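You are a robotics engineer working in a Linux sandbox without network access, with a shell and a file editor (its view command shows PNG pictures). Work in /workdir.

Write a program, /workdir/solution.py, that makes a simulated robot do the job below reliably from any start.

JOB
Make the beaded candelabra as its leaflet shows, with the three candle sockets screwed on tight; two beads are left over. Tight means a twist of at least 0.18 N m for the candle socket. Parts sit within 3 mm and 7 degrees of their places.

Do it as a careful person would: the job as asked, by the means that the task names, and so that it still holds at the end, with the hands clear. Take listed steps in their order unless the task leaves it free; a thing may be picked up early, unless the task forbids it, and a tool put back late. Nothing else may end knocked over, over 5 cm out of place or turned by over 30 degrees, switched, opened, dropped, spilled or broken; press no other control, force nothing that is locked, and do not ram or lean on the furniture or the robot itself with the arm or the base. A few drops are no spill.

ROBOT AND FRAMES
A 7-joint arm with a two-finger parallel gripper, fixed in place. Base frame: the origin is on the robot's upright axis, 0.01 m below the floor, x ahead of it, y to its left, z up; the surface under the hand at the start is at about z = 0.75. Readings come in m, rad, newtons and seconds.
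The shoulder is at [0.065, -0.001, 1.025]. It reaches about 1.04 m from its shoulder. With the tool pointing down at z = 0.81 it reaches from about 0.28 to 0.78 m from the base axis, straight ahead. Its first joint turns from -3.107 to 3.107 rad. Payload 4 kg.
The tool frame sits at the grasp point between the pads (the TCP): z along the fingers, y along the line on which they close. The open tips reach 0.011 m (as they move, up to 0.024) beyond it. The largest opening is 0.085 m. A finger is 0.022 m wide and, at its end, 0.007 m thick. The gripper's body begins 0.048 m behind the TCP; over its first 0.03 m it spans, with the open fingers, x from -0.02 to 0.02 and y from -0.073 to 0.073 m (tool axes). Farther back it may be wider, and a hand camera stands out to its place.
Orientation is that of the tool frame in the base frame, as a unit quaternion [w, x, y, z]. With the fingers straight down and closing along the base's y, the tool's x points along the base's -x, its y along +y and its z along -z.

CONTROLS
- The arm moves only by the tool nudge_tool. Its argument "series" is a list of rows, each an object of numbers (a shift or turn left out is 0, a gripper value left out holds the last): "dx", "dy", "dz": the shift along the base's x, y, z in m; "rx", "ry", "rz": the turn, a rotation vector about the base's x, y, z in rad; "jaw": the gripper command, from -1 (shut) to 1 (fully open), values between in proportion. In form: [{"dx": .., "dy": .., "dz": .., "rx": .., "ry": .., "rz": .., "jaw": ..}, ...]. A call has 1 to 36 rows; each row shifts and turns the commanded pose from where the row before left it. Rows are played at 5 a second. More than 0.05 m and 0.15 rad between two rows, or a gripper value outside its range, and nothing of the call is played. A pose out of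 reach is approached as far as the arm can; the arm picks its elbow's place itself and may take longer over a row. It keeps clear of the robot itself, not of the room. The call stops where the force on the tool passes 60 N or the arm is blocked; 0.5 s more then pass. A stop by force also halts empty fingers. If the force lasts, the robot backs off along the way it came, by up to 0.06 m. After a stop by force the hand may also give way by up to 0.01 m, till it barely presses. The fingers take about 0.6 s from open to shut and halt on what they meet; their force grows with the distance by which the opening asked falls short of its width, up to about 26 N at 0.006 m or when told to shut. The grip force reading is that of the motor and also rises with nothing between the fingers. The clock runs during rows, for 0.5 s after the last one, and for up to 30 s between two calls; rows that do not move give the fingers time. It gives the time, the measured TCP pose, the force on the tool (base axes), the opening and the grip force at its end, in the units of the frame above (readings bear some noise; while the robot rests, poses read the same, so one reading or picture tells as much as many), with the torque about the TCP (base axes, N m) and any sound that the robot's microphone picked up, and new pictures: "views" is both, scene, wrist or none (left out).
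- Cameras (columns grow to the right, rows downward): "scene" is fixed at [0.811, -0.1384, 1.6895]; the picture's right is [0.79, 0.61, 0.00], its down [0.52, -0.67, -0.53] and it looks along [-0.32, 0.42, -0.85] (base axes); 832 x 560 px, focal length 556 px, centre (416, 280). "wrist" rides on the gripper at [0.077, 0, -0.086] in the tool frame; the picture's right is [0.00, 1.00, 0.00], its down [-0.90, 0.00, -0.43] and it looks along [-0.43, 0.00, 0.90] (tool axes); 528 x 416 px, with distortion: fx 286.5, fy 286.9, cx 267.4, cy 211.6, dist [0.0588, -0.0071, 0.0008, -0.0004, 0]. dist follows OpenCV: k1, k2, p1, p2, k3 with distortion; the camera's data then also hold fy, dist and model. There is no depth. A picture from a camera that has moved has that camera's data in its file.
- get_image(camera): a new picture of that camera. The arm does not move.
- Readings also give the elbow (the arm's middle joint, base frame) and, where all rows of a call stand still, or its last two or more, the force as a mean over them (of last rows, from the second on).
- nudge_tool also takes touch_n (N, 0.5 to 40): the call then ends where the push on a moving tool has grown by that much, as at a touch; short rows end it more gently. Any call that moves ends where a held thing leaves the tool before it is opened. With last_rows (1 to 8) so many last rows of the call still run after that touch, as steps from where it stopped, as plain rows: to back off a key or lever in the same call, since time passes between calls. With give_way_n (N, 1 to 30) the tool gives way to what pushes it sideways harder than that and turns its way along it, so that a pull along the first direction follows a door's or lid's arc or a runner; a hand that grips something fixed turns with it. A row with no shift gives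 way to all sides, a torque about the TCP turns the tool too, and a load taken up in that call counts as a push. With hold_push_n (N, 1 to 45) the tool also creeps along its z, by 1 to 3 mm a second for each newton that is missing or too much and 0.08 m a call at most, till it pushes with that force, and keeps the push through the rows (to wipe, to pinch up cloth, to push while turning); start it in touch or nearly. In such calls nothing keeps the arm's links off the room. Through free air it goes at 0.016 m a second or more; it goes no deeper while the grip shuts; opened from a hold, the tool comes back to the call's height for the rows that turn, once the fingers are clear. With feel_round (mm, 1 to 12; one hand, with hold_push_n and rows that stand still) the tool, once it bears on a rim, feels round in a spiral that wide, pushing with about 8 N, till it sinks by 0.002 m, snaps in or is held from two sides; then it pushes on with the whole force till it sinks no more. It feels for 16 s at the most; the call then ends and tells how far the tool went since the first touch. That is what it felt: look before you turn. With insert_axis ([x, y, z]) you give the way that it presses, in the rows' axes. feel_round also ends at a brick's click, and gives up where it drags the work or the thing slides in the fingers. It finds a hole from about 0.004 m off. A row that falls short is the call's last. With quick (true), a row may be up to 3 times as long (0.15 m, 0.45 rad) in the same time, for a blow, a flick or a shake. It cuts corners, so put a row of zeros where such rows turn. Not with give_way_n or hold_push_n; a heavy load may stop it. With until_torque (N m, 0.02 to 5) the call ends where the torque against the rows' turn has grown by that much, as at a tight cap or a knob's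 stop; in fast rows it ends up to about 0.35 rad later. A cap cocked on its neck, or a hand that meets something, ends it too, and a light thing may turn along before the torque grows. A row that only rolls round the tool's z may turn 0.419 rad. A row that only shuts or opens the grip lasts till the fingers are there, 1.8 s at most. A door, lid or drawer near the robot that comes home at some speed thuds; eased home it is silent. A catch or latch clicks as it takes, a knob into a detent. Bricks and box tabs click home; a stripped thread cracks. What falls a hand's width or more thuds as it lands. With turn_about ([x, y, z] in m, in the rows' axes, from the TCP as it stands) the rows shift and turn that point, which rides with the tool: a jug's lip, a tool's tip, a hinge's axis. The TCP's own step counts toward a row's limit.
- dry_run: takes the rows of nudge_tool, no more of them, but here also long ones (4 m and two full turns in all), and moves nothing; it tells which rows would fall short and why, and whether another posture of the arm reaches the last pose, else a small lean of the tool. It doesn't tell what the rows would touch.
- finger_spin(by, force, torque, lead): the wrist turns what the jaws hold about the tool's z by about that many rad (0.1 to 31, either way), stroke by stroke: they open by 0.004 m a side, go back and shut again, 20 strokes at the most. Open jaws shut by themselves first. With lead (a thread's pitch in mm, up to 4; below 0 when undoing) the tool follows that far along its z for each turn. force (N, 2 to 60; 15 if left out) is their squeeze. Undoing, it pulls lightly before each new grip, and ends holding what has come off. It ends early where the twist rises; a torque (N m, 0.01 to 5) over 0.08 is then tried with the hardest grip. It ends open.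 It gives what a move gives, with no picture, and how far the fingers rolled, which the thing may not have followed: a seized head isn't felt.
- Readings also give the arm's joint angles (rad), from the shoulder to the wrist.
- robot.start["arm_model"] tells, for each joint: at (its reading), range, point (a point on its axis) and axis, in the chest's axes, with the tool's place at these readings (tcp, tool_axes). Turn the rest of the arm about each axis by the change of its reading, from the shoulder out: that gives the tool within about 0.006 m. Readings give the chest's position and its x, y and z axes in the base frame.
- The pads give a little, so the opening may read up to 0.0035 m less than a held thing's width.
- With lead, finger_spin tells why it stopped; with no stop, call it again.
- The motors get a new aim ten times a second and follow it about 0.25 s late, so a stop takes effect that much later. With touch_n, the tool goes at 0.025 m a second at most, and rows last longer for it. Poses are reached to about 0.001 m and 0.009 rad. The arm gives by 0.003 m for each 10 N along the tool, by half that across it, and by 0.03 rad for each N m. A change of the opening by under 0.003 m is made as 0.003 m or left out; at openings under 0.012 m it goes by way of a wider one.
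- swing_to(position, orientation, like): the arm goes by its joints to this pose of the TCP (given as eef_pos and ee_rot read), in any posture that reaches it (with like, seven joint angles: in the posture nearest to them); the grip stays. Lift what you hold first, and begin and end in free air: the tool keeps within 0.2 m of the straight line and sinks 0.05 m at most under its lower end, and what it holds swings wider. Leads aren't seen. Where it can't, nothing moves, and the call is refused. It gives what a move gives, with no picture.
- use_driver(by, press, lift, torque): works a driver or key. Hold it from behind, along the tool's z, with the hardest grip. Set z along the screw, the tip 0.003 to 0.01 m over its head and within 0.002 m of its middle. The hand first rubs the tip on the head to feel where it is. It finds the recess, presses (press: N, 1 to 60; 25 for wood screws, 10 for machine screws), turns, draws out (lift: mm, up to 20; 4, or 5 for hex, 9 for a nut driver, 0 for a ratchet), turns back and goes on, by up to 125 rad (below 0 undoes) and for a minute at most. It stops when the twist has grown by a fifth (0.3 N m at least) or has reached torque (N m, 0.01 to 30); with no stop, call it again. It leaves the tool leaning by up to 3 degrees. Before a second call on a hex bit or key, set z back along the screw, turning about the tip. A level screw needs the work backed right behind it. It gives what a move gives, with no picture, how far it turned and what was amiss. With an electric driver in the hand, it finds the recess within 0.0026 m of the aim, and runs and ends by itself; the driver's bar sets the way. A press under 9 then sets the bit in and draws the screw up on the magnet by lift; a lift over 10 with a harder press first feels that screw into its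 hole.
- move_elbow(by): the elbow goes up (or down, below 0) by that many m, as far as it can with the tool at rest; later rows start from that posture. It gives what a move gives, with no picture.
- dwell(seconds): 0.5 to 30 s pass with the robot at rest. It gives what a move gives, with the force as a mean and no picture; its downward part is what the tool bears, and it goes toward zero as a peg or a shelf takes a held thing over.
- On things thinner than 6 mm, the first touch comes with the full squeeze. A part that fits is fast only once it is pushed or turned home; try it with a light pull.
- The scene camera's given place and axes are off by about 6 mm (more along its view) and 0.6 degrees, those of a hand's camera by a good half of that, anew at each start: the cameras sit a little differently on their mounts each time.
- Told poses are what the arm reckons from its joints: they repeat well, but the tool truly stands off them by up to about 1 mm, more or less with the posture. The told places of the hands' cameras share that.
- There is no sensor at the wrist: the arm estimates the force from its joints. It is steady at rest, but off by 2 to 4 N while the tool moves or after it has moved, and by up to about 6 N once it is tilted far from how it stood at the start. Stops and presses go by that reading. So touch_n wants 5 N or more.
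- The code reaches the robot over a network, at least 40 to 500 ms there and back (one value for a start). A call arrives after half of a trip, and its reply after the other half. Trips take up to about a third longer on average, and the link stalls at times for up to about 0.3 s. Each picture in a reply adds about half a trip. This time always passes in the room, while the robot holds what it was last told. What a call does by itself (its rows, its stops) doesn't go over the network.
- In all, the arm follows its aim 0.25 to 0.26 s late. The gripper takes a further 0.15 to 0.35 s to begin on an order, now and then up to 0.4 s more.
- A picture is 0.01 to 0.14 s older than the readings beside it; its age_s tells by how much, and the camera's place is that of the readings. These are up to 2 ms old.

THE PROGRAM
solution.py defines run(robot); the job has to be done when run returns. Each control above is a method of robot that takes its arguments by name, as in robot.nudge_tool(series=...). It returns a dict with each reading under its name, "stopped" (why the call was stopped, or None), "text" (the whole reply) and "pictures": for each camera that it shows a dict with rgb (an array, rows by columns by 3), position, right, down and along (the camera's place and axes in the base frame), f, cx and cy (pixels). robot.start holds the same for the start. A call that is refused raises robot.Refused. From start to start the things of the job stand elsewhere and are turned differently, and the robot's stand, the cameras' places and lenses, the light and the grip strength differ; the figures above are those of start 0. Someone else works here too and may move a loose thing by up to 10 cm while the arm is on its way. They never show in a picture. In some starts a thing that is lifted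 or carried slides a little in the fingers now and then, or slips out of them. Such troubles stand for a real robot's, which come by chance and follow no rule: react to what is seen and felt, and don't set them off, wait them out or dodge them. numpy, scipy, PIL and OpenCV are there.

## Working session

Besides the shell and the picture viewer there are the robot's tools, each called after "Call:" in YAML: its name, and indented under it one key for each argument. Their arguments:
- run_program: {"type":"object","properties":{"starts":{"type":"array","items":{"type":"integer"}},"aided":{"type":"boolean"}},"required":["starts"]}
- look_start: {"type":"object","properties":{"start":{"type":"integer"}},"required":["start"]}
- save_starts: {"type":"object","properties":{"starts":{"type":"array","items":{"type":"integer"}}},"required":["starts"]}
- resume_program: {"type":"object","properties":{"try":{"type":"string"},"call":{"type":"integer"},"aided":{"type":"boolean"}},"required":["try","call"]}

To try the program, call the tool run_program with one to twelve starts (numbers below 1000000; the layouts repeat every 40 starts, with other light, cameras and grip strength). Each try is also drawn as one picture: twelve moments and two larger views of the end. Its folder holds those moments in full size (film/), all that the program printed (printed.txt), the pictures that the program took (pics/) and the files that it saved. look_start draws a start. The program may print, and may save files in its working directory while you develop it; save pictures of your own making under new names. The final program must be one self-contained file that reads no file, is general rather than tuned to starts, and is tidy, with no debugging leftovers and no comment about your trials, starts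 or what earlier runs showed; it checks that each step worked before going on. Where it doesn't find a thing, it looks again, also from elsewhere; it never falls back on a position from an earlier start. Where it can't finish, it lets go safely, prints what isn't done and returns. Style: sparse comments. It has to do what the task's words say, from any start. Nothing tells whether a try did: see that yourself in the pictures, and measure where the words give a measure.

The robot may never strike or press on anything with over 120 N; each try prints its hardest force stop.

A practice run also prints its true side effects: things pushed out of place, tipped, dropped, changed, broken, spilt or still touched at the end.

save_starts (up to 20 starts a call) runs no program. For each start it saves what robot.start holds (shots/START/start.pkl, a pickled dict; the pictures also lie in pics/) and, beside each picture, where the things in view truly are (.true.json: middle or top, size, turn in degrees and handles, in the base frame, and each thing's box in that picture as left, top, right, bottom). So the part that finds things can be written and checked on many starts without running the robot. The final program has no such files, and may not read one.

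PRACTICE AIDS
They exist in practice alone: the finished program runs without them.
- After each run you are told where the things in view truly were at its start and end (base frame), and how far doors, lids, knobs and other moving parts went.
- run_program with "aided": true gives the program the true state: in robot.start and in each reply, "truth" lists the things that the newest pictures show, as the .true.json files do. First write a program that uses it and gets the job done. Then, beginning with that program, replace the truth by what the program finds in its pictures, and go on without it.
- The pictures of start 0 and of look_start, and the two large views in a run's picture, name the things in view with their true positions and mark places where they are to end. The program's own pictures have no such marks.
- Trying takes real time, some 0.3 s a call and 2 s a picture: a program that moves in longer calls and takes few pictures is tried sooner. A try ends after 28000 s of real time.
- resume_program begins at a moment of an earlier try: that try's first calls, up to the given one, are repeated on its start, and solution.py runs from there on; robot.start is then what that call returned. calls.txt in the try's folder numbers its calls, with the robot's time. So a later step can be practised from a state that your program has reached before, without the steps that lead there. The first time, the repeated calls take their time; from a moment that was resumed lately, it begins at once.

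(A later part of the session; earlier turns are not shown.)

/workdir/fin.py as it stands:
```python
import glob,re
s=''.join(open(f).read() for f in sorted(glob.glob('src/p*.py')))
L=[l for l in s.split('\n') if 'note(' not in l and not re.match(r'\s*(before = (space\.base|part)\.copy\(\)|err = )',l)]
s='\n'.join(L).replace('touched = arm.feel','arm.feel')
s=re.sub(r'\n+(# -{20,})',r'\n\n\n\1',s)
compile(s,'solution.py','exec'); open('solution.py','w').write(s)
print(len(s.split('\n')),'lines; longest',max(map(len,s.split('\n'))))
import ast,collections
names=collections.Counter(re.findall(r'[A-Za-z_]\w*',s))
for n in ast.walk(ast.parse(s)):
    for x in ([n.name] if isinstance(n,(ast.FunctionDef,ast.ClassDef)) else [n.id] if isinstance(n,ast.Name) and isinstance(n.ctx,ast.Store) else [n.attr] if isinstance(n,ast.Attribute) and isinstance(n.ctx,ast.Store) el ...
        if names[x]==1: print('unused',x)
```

```bash
cd /workdir && ls && wc -l solution.py && sed -n 540,740p runs/040_start5140/printed.txt | cut -c1-220
```

```text
addmodel.py
cal1.pkl
cal2.pkl
cases
cs.py
dbg0.py
dbg1.py
dev.py
e40.py
e41.py
e42.py
e43.py
e44.py
e45.py
ed.py
exp0.py
exp1.py
exp10.py
exp11.py
exp2.py
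exp3.py
exp4.py
exp5.py
exp6.py
exp7.py
exp8.py
exp9.py
fin.py
final_a.py
final_b.py
final_c.py
lib0.py
mats.pkl
mk.py
mont.py
o1.txt
o2.txt
pic.py
pics
probe.py
replay.py
rp.py
runs
shots
slim.py
sm.sh
sol014.py
sol015.py
sol016.py
sol017.py
sol018.py
sol019.py
sol020.py
sol021.py
sol022.py
sol023.py
sol024.py
sol025.py
sol026.py
sol027.py
sol028.py
sol029.py
sol033.py
sol036.py
sol040.py
solution.py
src
src_v1
src_v2
src_v3
src_v4
src_v5
src_v6
start0
t1.py
t10.py
t11.py
t12.py
t13.py
t14.py
t15.py
t16.py
t17.py
t18.py
t19.py
t2.py
t20.py
t21.py
t22.py
t23.py
t24.py
t25.py
t26.py
t27.py
t28.py
t29.py
t3.py
t30.py
t31.py
t32.py
t33.py
t34.py
t35.py
t36.py
t37.py
t38.py
t39.py
t4.py
t5.py
t6.py
t7.py
t8.py
t9.py
v
1645 solution.py
  #407 nudge 1 {'views': 'wrist'} t=769.2 p=[0.375, -0.2521, 0.834] F=[-0.2, 3.1, 0.2] w=0.0656   real=0.8
confirm gold socket [-0.188 -0.404 -0.215] [ 0.23  -0.973  0.015] [0.96, 0.82]
plan gold socket [ 0.064 -0.131  0.013] [-0.165  0.698 -0.697] 0.045 0.037 (array([ 0.06 , -0.1  ,  0.019]), 0.0)
  #408 nudge 1  t=770.8 p=[0.375, -0.2521, 0.8339] F=[-0.2, 3.1, 0.3] w=0.0448   real=0.8
  #409 nudge 4  t=772.4 p=[0.3847, -0.294, 0.8161] F=[1.6, 1.0, -0.6] w=0.0448   real=0.9
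  #410 nudge 1 {'views': 'wrist'} t=773.2 p=[0.3847, -0.2937, 0.816] F=[1.6, 0.9, -0.5] w=0.0448   real=1.3
confirm gold socket [ 0.036 -0.022  0.025] [ 0.23  -0.973  0.015] [0.96, 0.83, 0.9]
  #411 nudge 2  t=774.3 p=[0.3817, -0.2797, 0.8021] F=[-2.5, 1.0, -0.6] w=0.0448   real=0.7
  #412 nudge 8 {'touch_n': 8} t=776.5 p=[0.3734, -0.252, 0.7746] F=[0.1, 0.8, -0.6] w=0.0448   real=1.2
  #413 nudge 1 {'views': 'wrist'} t=777.3 p=[0.3734, -0.2519, 0.7746] F=[0.3, 0.7, -0.6] w=0.0448   real=0.8
between gold socket 0.973 0.921 1.56
  #414 nudge 1  t=779.0 p=[0.3737, -0.2518, 0.7745] F=[-0.5, 0.3, -0.4] w=0.0268   real=6.7
  #415 nudge 13  t=782.6 p=[0.3891, -0.2454, 0.8003] F=[-1.5, 0.7, -0.6] w=0.0268   real=7.7
  #416 move_ 0 {'by': 0.2} t=784.0 p=[0.3893, -0.2452, 0.8001] F=[-0.5, 1.2, -1.1] w=0.0268  {'out of reach, approached as far as the arm can': 'row 1'} real=1.9
  #417 nudge 8  t=786.2 p=[0.3977, -0.2398, 0.7981] F=[-1.4, -0.1, -0.7] w=0.0268   real=2.8
  #418 move_ 0 {'by': 0.2} t=787.5 p=[0.3978, -0.2399, 0.7986] F=[-1.9, 0.0, -1.2] w=0.0268  {'out of reach, approached as far as the arm can': 'row 1'} real=1.7
  #419 nudge 8 {'touch_n': 6} t=789.7 p=[0.3966, -0.24, 0.7842] F=[0.0, -0.5, 3.3] w=0.0268   real=4.3
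  #420 nudge 1  t=790.7 p=[0.3964, -0.24, 0.7834] F=[0.0, -0.5, 0.6] w=0.0448   real=2.7
  #421 nudge 4  t=792.1 p=[0.3845, -0.2793, 0.8271] F=[-0.3, 1.2, -0.7] w=0.0448   real=0.9
plan gold socket [ 0.06  -0.1    0.019] [ 0.  0. -1.] 0.045 0.05 None
  #422 nudge 8  t=794.5 p=[0.4016, -0.2268, 0.8419] F=[0.4, 3.0, 1.5] w=0.0448   real=1.6
  #423 nudge 1 {'views': 'wrist'} t=795.3 p=[0.4014, -0.2271, 0.842] F=[0.5, 3.2, 1.5] w=0.0448   real=1.0
  #424 nudge 12  t=798.4 p=[0.4011, -0.2274, 0.8416] F=[-0.2, 0.4, 0.4] w=0.0448   real=1.9
  #425 nudge 11  t=801.2 p=[0.4009, -0.227, 0.8418] F=[0.9, 0.6, 0.4] w=0.0448   real=1.9
  #426 move_ 0 {'by': 0.2} t=802.6 p=[0.4009, -0.2273, 0.8415] F=[0.2, 0.6, -0.3] w=0.0448  {'out of reach, approached as far as the arm can': 'row 1'} real=0.8
  #427 nudge 1 {'views': 'wrist'} t=803.4 p=[0.4008, -0.2271, 0.8414] F=[0.1, 0.5, -0.2] w=0.0448   real=0.9
confirm gold socket [0.013 0.155 0.031] [-0.  0.  1.] [0.93, 0.89]
  #428 nudge 2  t=804.5 p=[0.4006, -0.227, 0.8211] F=[-1.1, 1.8, 0.3] w=0.0448   real=0.8
  #429 move_ 0 {'by': 0.2} t=805.7 p=[0.401, -0.2271, 0.8213] F=[-1.8, 1.9, 1.6] w=0.0448  {'out of reach, approached as far as the arm can': 'row 1'} real=0.7
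  #430 nudge 8 {'touch_n': 8} t=807.9 p=[0.4001, -0.2268, 0.7808] F=[-1.0, 0.2, 0.8] w=0.0448   real=1.4
  #431 nudge 1 {'views': 'wrist'} t=808.7 p=[0.4004, -0.2269, 0.7811] F=[-1.1, 0.0, 1.1] w=0.0448   real=0.8
between gold socket 1.031 0.933 0.0
  #432 nudge 1  t=810.1 p=[0.4004, -0.2269, 0.7811] F=[-1.1, 0.1, 1.0] w=0.0264   real=3.8
  #433 nudge 1 {'views': 'wrist'} t=810.9 p=[0.4004, -0.2269, 0.7811] F=[-1.3, 0.0, 1.0] w=0.0264   real=5.0
closed [ 0.845 -0.04  14.43 ] [ 0.568  0.096 14.43 ]
  #434 nudge 20  t=815.8 p=[0.5322, -0.0691, 0.9211] F=[-0.2, 0.4, -1.1] w=0.0268   real=9.4
  #435 nudge 1 {'views': 'wrist'} t=816.6 p=[0.532, -0.0691, 0.9211] F=[-0.2, 0.4, -1.1] w=0.0268   real=1.4
in hand [ 2.054 -0.013  1.471] 0.02 0.658
Trying again: the gold socket has slid in the fingers
  #436 nudge 1  t=817.4 p=[0.532, -0.0691, 0.9211] F=[-0.1, 0.4, -1.1] w=0.0268   real=1.0
  #437 nudge 18  t=821.9 p=[0.4012, -0.2265, 0.7944] F=[0.4, 2.0, -2.3] w=0.0268   real=6.5
  #438 nudge 8 {'touch_n': 6} t=824.1 p=[0.4007, -0.2269, 0.7846] F=[0.6, 1.1, -0.4] w=0.0268 stopped in row 8: the force on the tool changed by as much as was aske  real=6.2
  #439 nudge 1  t=825.3 p=[0.4007, -0.2269, 0.7846] F=[0.6, 1.2, -0.6] w=0.0444   real=3.1
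  #440 nudge 4  t=826.7 p=[0.4005, -0.2264, 0.8453] F=[-1.3, 1.3, -1.4] w=0.0444   real=1.0
  #441 nudge 4  t=828.0 p=[0.4004, -0.2265, 0.9051] F=[0.3, 1.0, -2.7] w=0.0444   real=0.9
  #442 nudge 9  t=831.4 p=[0.4713, -0.0542, 1.0192] F=[-0.8, 2.0, -1.0] w=0.0444   real=1.9
  #443 nudge 4  t=832.8 p=[0.4739, 0.0809, 1.0475] F=[-2.0, 1.2, 0.4] w=0.0444   real=0.8
  #444 nudge 1  t=835.2 p=[0.474, 0.0799, 1.0479] F=[-1.2, 0.8, 0.8] w=0.0853   real=1.3
  #445 nudge 1 {'views': 'wrist'} t=836.0 p=[0.4737, 0.081, 1.0477] F=[-1.1, 0.7, 0.6] w=0.0853   real=1.0
  #446 nudge 4  t=838.5 p=[0.4617, -0.0513, 1.0028] F=[0.6, 0.2, -0.3] w=0.0853   real=1.6
  #447 nudge 3  t=840.8 p=[0.4953, -0.1574, 1.048] F=[-0.5, 2.2, -0.8] w=0.0853   real=1.4
  #448 nudge 1 {'views': 'wrist'} t=842.4 p=[0.4954, -0.1588, 1.048] F=[-0.2, 2.1, -1.1] w=0.0853   real=1.2
  #449 nudge 6  t=844.2 p=[0.5171, -0.3977, 1.0474] F=[0.2, 2.4, -2.3] w=0.0853   real=1.0
  #450 nudge 1 {'views': 'wrist'} t=845.0 p=[0.5167, -0.3977, 1.0477] F=[-0.3, 0.8, -1.3] w=0.0853   real=0.8
  #451 nudge 8  t=847.3 p=[0.4804, -0.4655, 0.9772] F=[-0.5, 1.0, -1.7] w=0.0853   real=1.2
  #452 move_ 0 {'by': 0.2} t=848.7 p=[0.4813, -0.4659, 0.9773] F=[-0.7, -0.3, -0.4] w=0.0853  {'out of reach, approached as far as the arm can': 'row 1'} real=0.8
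  #453 nudge 4  t=850.2 p=[0.5252, -0.4969, 1.0082] F=[0.6, 2.1, -1.1] w=0.0853   real=0.9
  #454 move_ 0 {'by': 0.2} t=852.0 p=[0.5256, -0.4979, 1.008] F=[1.3, 3.3, -0.2] w=0.0853  {'out of reach, approached as far as the arm can': 'row 1'} real=1.1
  #455 nudge 1 {'views': 'wrist'} t=852.8 p=[0.5256, -0.4978, 1.0077] F=[1.2, 3.4, -0.2] w=0.0853   real=0.9
  #456 nudge 4  t=855.1 p=[0.4562, -0.5138, 1.0287] F=[0.0, 0.6, -1.5] w=0.0853   real=1.3
  #457 nudge 1 {'views': 'wrist'} t=856.6 p=[0.4563, -0.5137, 1.0285] F=[0.0, 0.6, -1.6] w=0.0853   real=1.3
  #458 nudge 10  t=859.3 p=[0.3469, -0.4125, 0.9983] F=[-0.9, 0.2, -1.7] w=0.0853   real=1.7
  #459 move_ 0 {'by': 0.2} t=860.5 p=[0.3467, -0.4132, 0.9982] F=[-3.5, 0.7, -1.1] w=0.0853  {'out of reach, approached as far as the arm can': 'row 1'} real=0.9
  #460 nudge 1 {'views': 'wrist'} t=861.3 p=[0.3467, -0.4131, 0.9982] F=[-3.5, 0.6, -1.1] w=0.0853   real=1.0
  #461 nudge 14  t=864.8 p=[0.4995, -0.3328, 1.0229] F=[0.0, 2.5, 0.9] w=0.0853   real=2.2
  #462 nudge 7  t=867.0 p=[0.5657, -0.2728, 1.0379] F=[-0.9, -0.2, -1.6] w=0.0853   real=1.7
  #463 nudge 1 {'views': 'wrist'} t=867.7 p=[0.5656, -0.2729, 1.0381] F=[-0.9, -0.2, -1.6] w=0.0853   real=0.9
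  #464 nudge 9  t=870.3 p=[0.451, -0.0246, 1.0333] F=[-0.2, 1.0, 0.1] w=0.0853   real=1.7
  #465 nudge 2  t=871.3 p=[0.4108, 0.0046, 1.028] F=[-1.5, 0.9, -0.1] w=0.0853   real=0.7
  #466 nudge 1 {'views': 'wrist'} t=872.1 p=[0.411, 0.0045, 1.0279] F=[-1.3, 0.9, 0.2] w=0.0853   real=1.0
  #467 nudge 7  t=874.2 p=[0.5332, 0.0958, 0.9779] F=[-0.5, 0.8, -0.1] w=0.0853   real=1.5
  #468 nudge 1 {'views': 'wrist'} t=875.0 p=[0.5332, 0.0958, 0.9779] F=[-0.8, 1.0, 0.3] w=0.0853   real=1.0
  #469 nudge 12  t=878.1 p=[0.448, 0.2592, 0.978] F=[-0.5, 1.5, -1.3] w=0.0853   real=2.2
  #470 nudge 1 {'views': 'wrist'} t=879.1 p=[0.4481, 0.2588, 0.9779] F=[-0.3, 0.8, -1.3] w=0.0853   real=1.1
  #471 nudge 10  t=881.8 p=[0.3673, 0.1514, 1.0179] F=[-0.2, 1.3, -0.9] w=0.0853   real=1.6
  #472 nudge 1 {'views': 'wrist'} t=882.6 p=[0.3673, 0.1514, 1.0179] F=[0.0, 1.1, -1.0] w=0.0853   real=0.9
  #473 nudge 8  t=885.0 p=[0.5277, -0.1282, 1.0218] F=[-2.3, -0.4, -1.7] w=0.0853   real=1.3
  #474 nudge 5  t=887.3 p=[0.5015, -0.3281, 1.0086] F=[0.9, 2.4, -2.1] w=0.0853   real=1.4
  #475 nudge 1 {'views': 'wrist'} t=888.9 p=[0.5004, -0.3284, 1.0084] F=[1.2, 2.9, -1.5] w=0.0853   real=1.7
base 0.374 0.809 [0.    0.045 0.001]
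  #476 nudge 3  t=890.9 p=[0.5477, -0.2391, 0.9924] F=[-2.7, 1.8, 0.0] w=0.0853   real=1.2
  #477 nudge 1 {'views': 'wrist'} t=891.7 p=[0.5475, -0.2395, 0.9929] F=[-3.2, 1.9, 0.5] w=0.0853   real=0.8
  #478 nudge 2  t=892.8 p=[0.5401, -0.155, 0.9937] F=[-0.5, 1.7, -1.1] w=0.0853   real=0.6
  #479 nudge 1 {'views': 'wrist'} t=893.6 p=[0.5405, -0.1551, 0.9927] F=[-0.2, 1.0, 0.5] w=0.0853   real=0.8
  #480 nudge 2  t=894.7 p=[0.5329, -0.0704, 0.9928] F=[-2.6, 0.9, 0.7] w=0.0853   real=0.8
  #481 nudge 1 {'views': 'wrist'} t=895.5 p=[0.533, -0.07, 0.9927] F=[-2.1, 1.5, 0.3] w=0.0853   real=0.9
  #482 nudge 12  t=898.6 p=[0.533, -0.0702, 0.9929] F=[1.4, 0.1, 0.1] w=0.0853   real=2.0
  #483 nudge 11  t=901.4 p=[0.5332, -0.0704, 0.9931] F=[2.8, 2.5, 1.0] w=0.0853   real=1.7
  #484 move_ 0 {'by': 0.2} t=903.8 p=[0.5332, -0.0703, 0.9928] F=[0.9, 2.1, -0.5] w=0.0853  {'out of reach, approached as far as the arm can': 'row 1'} real=1.4
  #485 nudge 1 {'views': 'wrist'} t=904.6 p=[0.5332, -0.0702, 0.9929] F=[0.9, 2.1, -0.7] w=0.0853   real=0.9
  #486 nudge 2  t=905.7 p=[0.5408, -0.1549, 0.993] F=[-1.1, 1.1, -0.8] w=0.0853   real=0.7
  #487 nudge 1 {'views': 'wrist'} t=906.5 p=[0.5405, -0.1552, 0.9932] F=[-1.3, 1.3, 0.1] w=0.0853   real=0.9
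  #488 nudge 2  t=907.6 p=[0.5479, -0.2402, 0.9926] F=[0.8, 1.1, -3.5] w=0.0853   real=0.7
  #489 nudge 1 {'views': 'wrist'} t=908.5 p=[0.5477, -0.2401, 0.9929] F=[0.3, 1.5, -2.3] w=0.0853   real=1.2
sighted [-0.351  0.464 -0.263] [0.94, 0.93, 0.89, 0.99, 0.99, 0.91]
gap gold socket 0.19 [-0.011  0.007  5.382]
    gold socket 0.918 [0.251 0.192 0.004] [-0.957  0.29   0.011] 3
    gold socket 0.879 [ 0.296 -0.06   0.013] [-0.643  0.766 -0.016] 1
plan gold socket [ 0.06  -0.099  0.019] [ 0. -0. -1.] 0.045 0.025 None
  #490 nudge 5  t=917.4 p=[0.4021, -0.2267, 0.8429] F=[-0.4, 1.0, -3.0] w=0.0853   real=5.0
  #491 nudge 1 {'views': 'wrist'} t=918.1 p=[0.402, -0.2269, 0.8427] F=[-0.7, 0.8, -1.8] w=0.0853   real=0.9
  #492 nudge 1  t=919.4 p=[0.402, -0.2269, 0.8426] F=[-0.7, 0.8, -1.8] w=0.0452   real=0.8
  #493 nudge 12  t=922.4 p=[0.4023, -0.2268, 0.8429] F=[-0.2, 0.3, -0.1] w=0.0452   real=2.0
  #494 nudge 11  t=925.2 p=[0.4019, -0.2268, 0.8425] F=[-1.0, -0.6, -0.8] w=0.0452   real=1.8
  #495 move_ 0 {'by': 0.2} t=926.7 p=[0.4022, -0.2267, 0.8425] F=[-0.2, 0.2, 0.5] w=0.0452  {'out of reach, approached as far as the arm can': 'row 1'} real=0.9
  #496 nudge 1 {'views': 'wrist'} t=927.5 p=[0.4021, -0.2268, 0.8426] F=[-0.2, 0.2, 0.5] w=0.0452   real=1.0
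confirm gold socket [-0.318 -0.172 -0.584] [-0. -0.  1.] [0.92, 0.9]
  #497 nudge 2  t=928.6 p=[0.4012, -0.2271, 0.8226] F=[1.0, 2.3, 0.5] w=0.0452   real=0.7
  #498 nudge 9 {'touch_n': 8} t=931.0 p=[0.4019, -0.227, 0.782] F=[1.4, -0.7, -2.0] w=0.0452   real=1.4
  #499 nudge 1 {'views': 'wrist'} t=931.8 p=[0.4018, -0.2271, 0.782] F=[1.5, -0.6, -2.0] w=0.0452   real=0.9
between gold socket 0.635 0.937 0.0
  #500 nudge 1  t=933.6 p=[0.4019, -0.2272, 0.7821] F=[1.6, -0.7, -1.8] w=0.0272   real=6.4
  #501 nudge 1 {'views': 'wrist'} t=934.4 p=[0.4019, -0.2272, 0.7821] F=[1.6, -0.7, -1.8] w=0.0272   real=4.7
closed [-0.589 -0.047 15.423] [-0.861 -0.012 15.423]
  #502 nudge 21  t=939.5 p=[0.5333, -0.07, 0.9372] F=[-0.9, 1.8, -1.6] w=0.0272   real=21.5
  #503 nudge 1  t=940.2 p=[0.5336, -0.07, 0.9231] F=[0.6, 2.2, -1.0] w=0.0272   real=1.6
  #504 nudge 1 {'views': 'wrist'} t=941.0 p=[0.5336, -0.0701, 0.9234] F=[0.6, 2.1, -1.1] w=0.0272   real=1.1
in hand [ 0.356 -0.001  0.256] 0.054 0.086
Trying again: the gold socket has slid in the fingers
  #505 nudge 1  t=941.9 p=[0.5336, -0.07, 0.9233] F=[0.6, 2.1, -1.0] w=0.0272   real=0.8
  #506 nudge 17  t=946.1 p=[0.4034, -0.2271, 0.7988] F=[-0.6, 1.8, 3.9] w=0.0272   real=6.4
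  #507 nudge 9 {'touch_n': 6} t=947.4 p=[0.4032, -0.2275, 0.7985] F=[-0.4, 2.7, -0.3] w=0.0272 stopped in row 4: the force on the tool changed by as much as was aske  real=6.9
  #508 nudge 1  t=948.6 p=[0.4033, -0.2263, 0.7984] F=[0.0, 3.2, -0.6] w=0.0452   real=3.2
  #509 nudge 4  t=950.0 p=[0.4028, -0.2267, 0.8585] F=[0.7, 0.8, -1.9] w=0.0452   real=0.8
  #510 nudge 4  t=951.5 p=[0.4031, -0.226, 0.9189] F=[0.0, 2.2, 1.2] w=0.0452   real=0.8
  #511 nudge 8  t=954.1 p=[0.4763, -0.0311, 1.0251] F=[-1.1, 0.8, -1.6] w=0.0452   real=1.4
  #512 nudge 3  t=955.4 p=[0.4732, 0.081, 1.0482] F=[-0.6, 1.4, -0.6] w=0.0452   real=0.8
  #513 nudge 1  t=956.6 p=[0.4732, 0.0805, 1.048] F=[-1.3, 0.8, -0.2] w=0.0853   real=0.7
  #514 nudge 1 {'views': 'wrist'} t=957.4 p=[0.4732, 0.0805, 1.0479] F=[-1.3, 0.8, -0.1] w=0.0853   real=0.9
  #515 nudge 4  t=960.0 p=[0.4613, -0.0516, 1.0036] F=[0.0, 2.2, -1.7] w=0.0853   real=1.5
  #516 nudge 3  t=961.7 p=[0.4952, -0.1598, 1.0482] F=[-3.4, 0.6, -2.0] w=0.0853   real=0.9
  #517 nudge 1 {'views': 'wrist'} t=962.5 p=[0.4952, -0.1592, 1.0483] F=[-3.2, 0.8, -1.8] w=0.0853   real=0.8
  #518 nudge 6  t=964.3 p=[0.5166, -0.398, 1.0479] F=[-1.1, 1.1, -2.2] w=0.0853   real=1.1
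  #519 move_ 0 {'by': 0.2} t=965.6 p=[0.5162, -0.3981, 1.0478] F=[-0.4, 1.2, -2.4] w=0.0853  {'out of reach, approached as far as the arm can': 'row 1'} real=0.7
  #520 nudge 1 {'views': 'wrist'} t=966.4 p=[0.5162, -0.398, 1.0478] F=[-0.4, 1.2, -2.5] w=0.0853   real=0.9
  #521 nudge 8  t=968.8 p=[0.4806, -0.4658, 0.9777] F=[-0.6, 2.7, 0.0] w=0.0853   real=1.3
  #522 move_ 0 {'by': 0.2} t=970.3 p=[0.4803, -0.4659, 0.9772] F=[-0.6, 0.7, 0.2] w=0.0853  {'out of reach, approached as far as the arm can': 'row 1'} real=0.8
  #523 nudge 4  t=971.7 p=[0.5249, -0.4977, 1.0087] F=[-0.1, 1.7, -2.2] w=0.0853   real=0.8
  #524 move_ 0 {'by': 0.2} t=973.7 p=[0.5251, -0.4976, 1.0083] F=[0.2, 2.7, -1.1] w=0.0853  {'out of reach, approached as far as the arm can': 'row 1'} real=1.1
  #525 nudge 1 {'views': 'wrist'} t=974.5 p=[0.525, -0.4975, 1.0082] F=[0.2, 2.6, -1.1] w=0.0853   real=0.8
  #526 nudge 4  t=976.0 p=[0.4569, -0.5135, 1.0276] F=[0.7, -0.2, -0.6] w=0.0853   real=0.8
  #527 nudge 1 {'views': 'wrist'} t=976.8 p=[0.457, -0.5137, 1.0278] F=[0.3, -0.4, 0.3] w=0.0853   real=0.8
  #528 nudge 10  t=979.5 p=[0.3467, -0.4124, 0.9981] F=[0.3, 2.1, -1.8] w=0.0853   real=1.4
  #529 nudge 1 {'views': 'wrist'} t=980.3 p=[0.3467, -0.413, 0.998] F=[0.1, 2.0, -2.2] w=0.0853   real=0.8
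  #530 nudge 14  t=983.8 p=[0.4996, -0.3324, 1.023] F=[-0.7, 1.5, -1.3] w=0.0853   real=1.7
  #531 nudge 7  t=985.8 p=[0.5659, -0.2728, 1.0383] F=[1.0, 1.5, -1.6] w=0.0853   real=1.3
  #532 nudge 1 {'views': 'wrist'} t=986.5 p=[0.5657, -0.2729, 1.0382] F=[0.8, 1.5, -1.8] w=0.0853   real=0.9
  #533 nudge 9  t=989.1 p=[0.4513, -0.0249, 1.0332] F=[2.0, 1.4, -0.8] w=0.0853   real=1.4
  #534 nudge 2  t=990.2 p=[0.4104, 0.0044, 1.0287] F=[-0.3, 1.4, -1.3] w=0.0853   real=0.6
  #535 nudge 1 {'views': 'wrist'} t=990.9 p=[0.4106, 0.0041, 1.0285] F=[-0.5, 1.3, -1.4] w=0.0853   real=0.8
  #536 nudge 7  t=993.0 p=[0.5336, 0.0953, 0.978] F=[-2.7, 2.5, -0.6] w=0.0853   real=1.0
  #537 nudge 1 {'views': 'wrist'} t=993.8 p=[0.5329, 0.095, 0.9783] F=[-2.4, 2.2, -0.2] w=0.0853   real=0.9
  #538 nudge 12  t=996.9 p=[0.4483, 0.2585, 0.9781] F=[0.1, 1.4, -1.0] w=0.0853   real=1.7
  #539 nudge 1 {'views': 'wrist'} t=997.8 p=[0.4482, 0.2585, 0.9781] F=[0.2, 1.3, -1.0] w=0.0853   real=0.9
  #540 nudge 10  t=1000.4 p=[0.3674, 0.1512, 1.0184] F=[1.1, 1.2, -2.2] w=0.0853   real=1.6
  #541 nudge 1 {'views': 'wrist'} t=1001.2 p=[0.3674, 0.1513, 1.0184] F=[1.4, 1.4, -2.6] w=0.0853   real=0.9
  #542 nudge 8  t=1003.6 p=[0.5273, -0.1285, 1.0222] F=[-0.6, 1.3, 0.0] w=0.0853   real=1.4
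  #543 nudge 5  t=1005.2 p=[0.5006, -0.3298, 1.009] F=[0.3, 1.3, 0.1] w=0.0853   real=0.9
  #544 nudge 1 {'views': 'wrist'} t=1006.0 p=[0.5004, -0.3295, 1.0088] F=[0.9, 1.0, 0.9] w=0.0853   real=0.9
base 0.419 0.814 [-0.003  0.064  0.001]
  #545 nudge 4  t=1008.1 p=[0.5499, -0.2349, 0.993] F=[-0.6, 2.4, -2.3] w=0.0853   real=1.2
  #546 nudge 1 {'views': 'wrist'} t=1008.8 p=[0.55, -0.2348, 0.9931] F=[-0.7, 2.8, -2.1] w=0.0853   real=0.9
  #547 nudge 2  t=1009.9 p=[0.5581, -0.1501, 0.9931] F=[-0.2, 1.9, -0.7] w=0.0853   real=0.7
  #548 nudge 1 {'views': 'wrist'} t=1010.7 p=[0.5584, -0.15, 0.9933] F=[-0.4, 1.4, -0.6] w=0.0853   real=1.0
  #549 nudge 2  t=1011.8 p=[0.567, -0.0651, 0.9931] F=[-0.3, -1.3, -1.1] w=0.0853   real=0.7
  #550 nudge 1 {'views': 'wrist'} t=1012.6 p=[0.567, -0.0652, 0.9931] F=[-0.7, -0.5, -1.5] w=0.0853   real=0.9
  #551 nudge 12  t=1015.7 p=[0.5671, -0.0647, 0.993] F=[-0.7, -1.7, -1.8] w=0.0853   real=1.8
  #552 move_ 0 {'by': 0.2} t=1016.8 p=[0.5673, -0.0654, 0.9932] F=[-0.3, -0.9, -1.8] w=0.0853  {'out of reach, approached as far as the arm can': 'row 1'} real=0.7
  #553 nudge 11  t=1019.6 p=[0.5675, -0.0652, 0.9935] F=[0.7, 0.1, 0.3] w=0.0853   real=1.6
  #554 move_ 0 {'by': 0.2} t=1021.7 p=[0.5676, -0.0654, 0.9939] F=[-1.0, 0.0, 0.4] w=0.0853  {'out of reach, approached as far as the arm can': 'row 1'} real=1.1
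  #555 nudge 1 {'views': 'wrist'} t=1022.5 p=[0.5675, -0.0653, 0.9935] F=[-1.0, 0.0, 0.3] w=0.0853   real=0.9
  #556 nudge 2  t=1023.6 p=[0.5583, -0.1501, 0.9935] F=[-1.2, 1.6, -0.9] w=0.0853   real=0.7
  #557 nudge 1 {'views': 'wrist'} t=1024.4 p=[0.5581, -0.1497, 0.9938] F=[-1.8, 1.7, 0.8] w=0.0853   real=0.9
  #558 nudge 2  t=1025.5 p=[0.5494, -0.2341, 0.9935] F=[1.2, 4.3, -2.2] w=0.0853   real=0.7
  #559 nudge 1 {'views': 'wrist'} t=1026.2 p=[0.5493, -0.2345, 0.9935] F=[0.3, 2.6, -3.0] w=0.0853   real=0.9
sighted [-0.394  0.345 -0.668] [0.82, 0.82, 0.84, 0.98, 0.97, 0.95]
gap gold socket 0.229 [-0.011  0.004  4.673]
    gold socket 0.912 [0.251 0.192 0.004] [-0.957  0.289  0.012] 2
    gold socket 0.86 [ 0.295 -0.06   0.013] [-0.639  0.769 -0.014] 1
plan gold socket [ 0.059 -0.096  0.019] [-0. -0. -1.] 0.045 0.05 None
  #560 nudge 12  t=1037.2 p=[0.5, -0.2419, 0.924] F=[0.9, -0.5, -1.1] w=0.0853   real=6.0
  #561 nudge 12  t=1040.3 p=[0.4348, -0.2346, 0.8633] F=[0.0, 0.5, -2.1] w=0.0853   real=2.0
  #562 move_ 0 {'by': 0.2} t=1042.0 p=[0.435, -0.2345, 0.8634] F=[1.0, 0.8, -1.5] w=0.0853  {'out of reach, approached as far as the arm can': 'row 1'} real=1.0
  #563 nudge 5  t=1043.6 p=[0.4049, -0.2267, 0.8432] F=[2.2, 0.3, -1.4] w=0.0853   real=1.0
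  #564 nudge 1 {'views': 'wrist'} t=1044.4 p=[0.4049, -0.2266, 0.8431] F=[2.2, 0.3, -1.6] w=0.0853   real=1.0
  #565 nudge 1  t=1045.8 p=[0.4049, -0.2266, 0.8431] F=[2.2, 0.3, -1.6] w=0.0452   real=0.9
  #566 nudge 12  t=1048.9 p=[0.4051, -0.227, 0.8434] F=[0.3, 2.6, -1.1] w=0.0452   real=1.8
  #567 nudge 11  t=1051.7 p=[0.4049, -0.2271, 0.8429] F=[-0.7, 1.5, -0.7] w=0.0452   real=1.7
  #568 move_ 0 {'by': 0.2} t=1052.9 p=[0.4049, -0.2268, 0.8429] F=[0.2, 1.5, 0.1] w=0.0452  {'out of reach, approached as far as the arm can': 'row 1'} real=0.7
  #569 nudge 1 {'views': 'wrist'} t=1053.7 p=[0.4048, -0.2267, 0.8429] F=[0.2, 1.5, 0.0] w=0.0452   real=0.8
confirm gold socket [-0.283 -0.26  -0.604] [0. 0. 1.] [0.88, 0.9]
  #570 nudge 2  t=1054.9 p=[0.4044, -0.227, 0.8218] F=[0.8, 1.9, -0.1] w=0.0452   real=0.6
  #571 nudge 8 {'touch_n': 8} t=1057.1 p=[0.4035, -0.2264, 0.7818] F=[0.9, -0.2, -2.0] w=0.0452   real=1.2
  #572 nudge 1 {'views': 'wrist'} t=1057.8 p=[0.4038, -0.2263, 0.7821] F=[0.8, -0.3, -1.9] w=0.0452   real=0.8
between gold socket 1.087 0.924 0.0
  #573 nudge 1  t=1059.1 p=[0.4039, -0.2264, 0.7823] F=[0.5, -0.6, -2.5] w=0.0268   real=3.5
  #574 nudge 1 {'views': 'wrist'} t=1059.9 p=[0.4039, -0.2264, 0.7823] F=[0.6, -0.5, -2.4] w=0.0268   real=4.3
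closed [ 0.4    0.036 15.542] [ 0.358  0.143 15.541]
  #575 nudge 22  t=1065.2 p=[0.5657, -0.0646, 0.9228] F=[-1.5, 1.5, -2.4] w=0.0268   real=9.0
  #576 nudge 1 {'views': 'wrist'} t=1066.0 p=[0.5657, -0.0646, 0.9226] F=[-1.7, 1.7, -2.8] w=0.0268   real=1.2
in hand [-0.01  -0.006 -0.01 ] 0.016 0.705
```

```bash
cd /workdir && export OMP_NUM_THREADS=1 OPENBLAS_NUM_THREADS=1 && python fin.py && cp solution.py final_d.py && rm -rf src_v7 && cp -r src src_v7 && python -c "import solution" && python -m pyflakes solution.py 2>&1 | head; grep -n "note(\|truth\|open(\|pickle\|imwrite" solution.py | head; wc -l solution.py; ls runs | sed 's/.*start//' | sort -n | uniq | awk '$1>=2000{print $1%40}' | sort -n | uniq -c | awk '{printf "%s:%s ", $2, $1}'
```

```text
1646 lines; longest 120
unused run
unused __str__
python3.13: No module named pyflakes
1645 solution.py
0:1 1:1 2:1 4:2 5:1 6:1 7:1 8:1 9:1 10:1 11:1 12:1 14:1 15:1 16:1 17:1 18:1 19:1 20:2 21:1 22:1 23:1 24:1 26:1 27:1 28:1 29:1 30:1 31:1 32:1 33:1 34:1 35:1 36:1 37:1 38:1 39:1 
```

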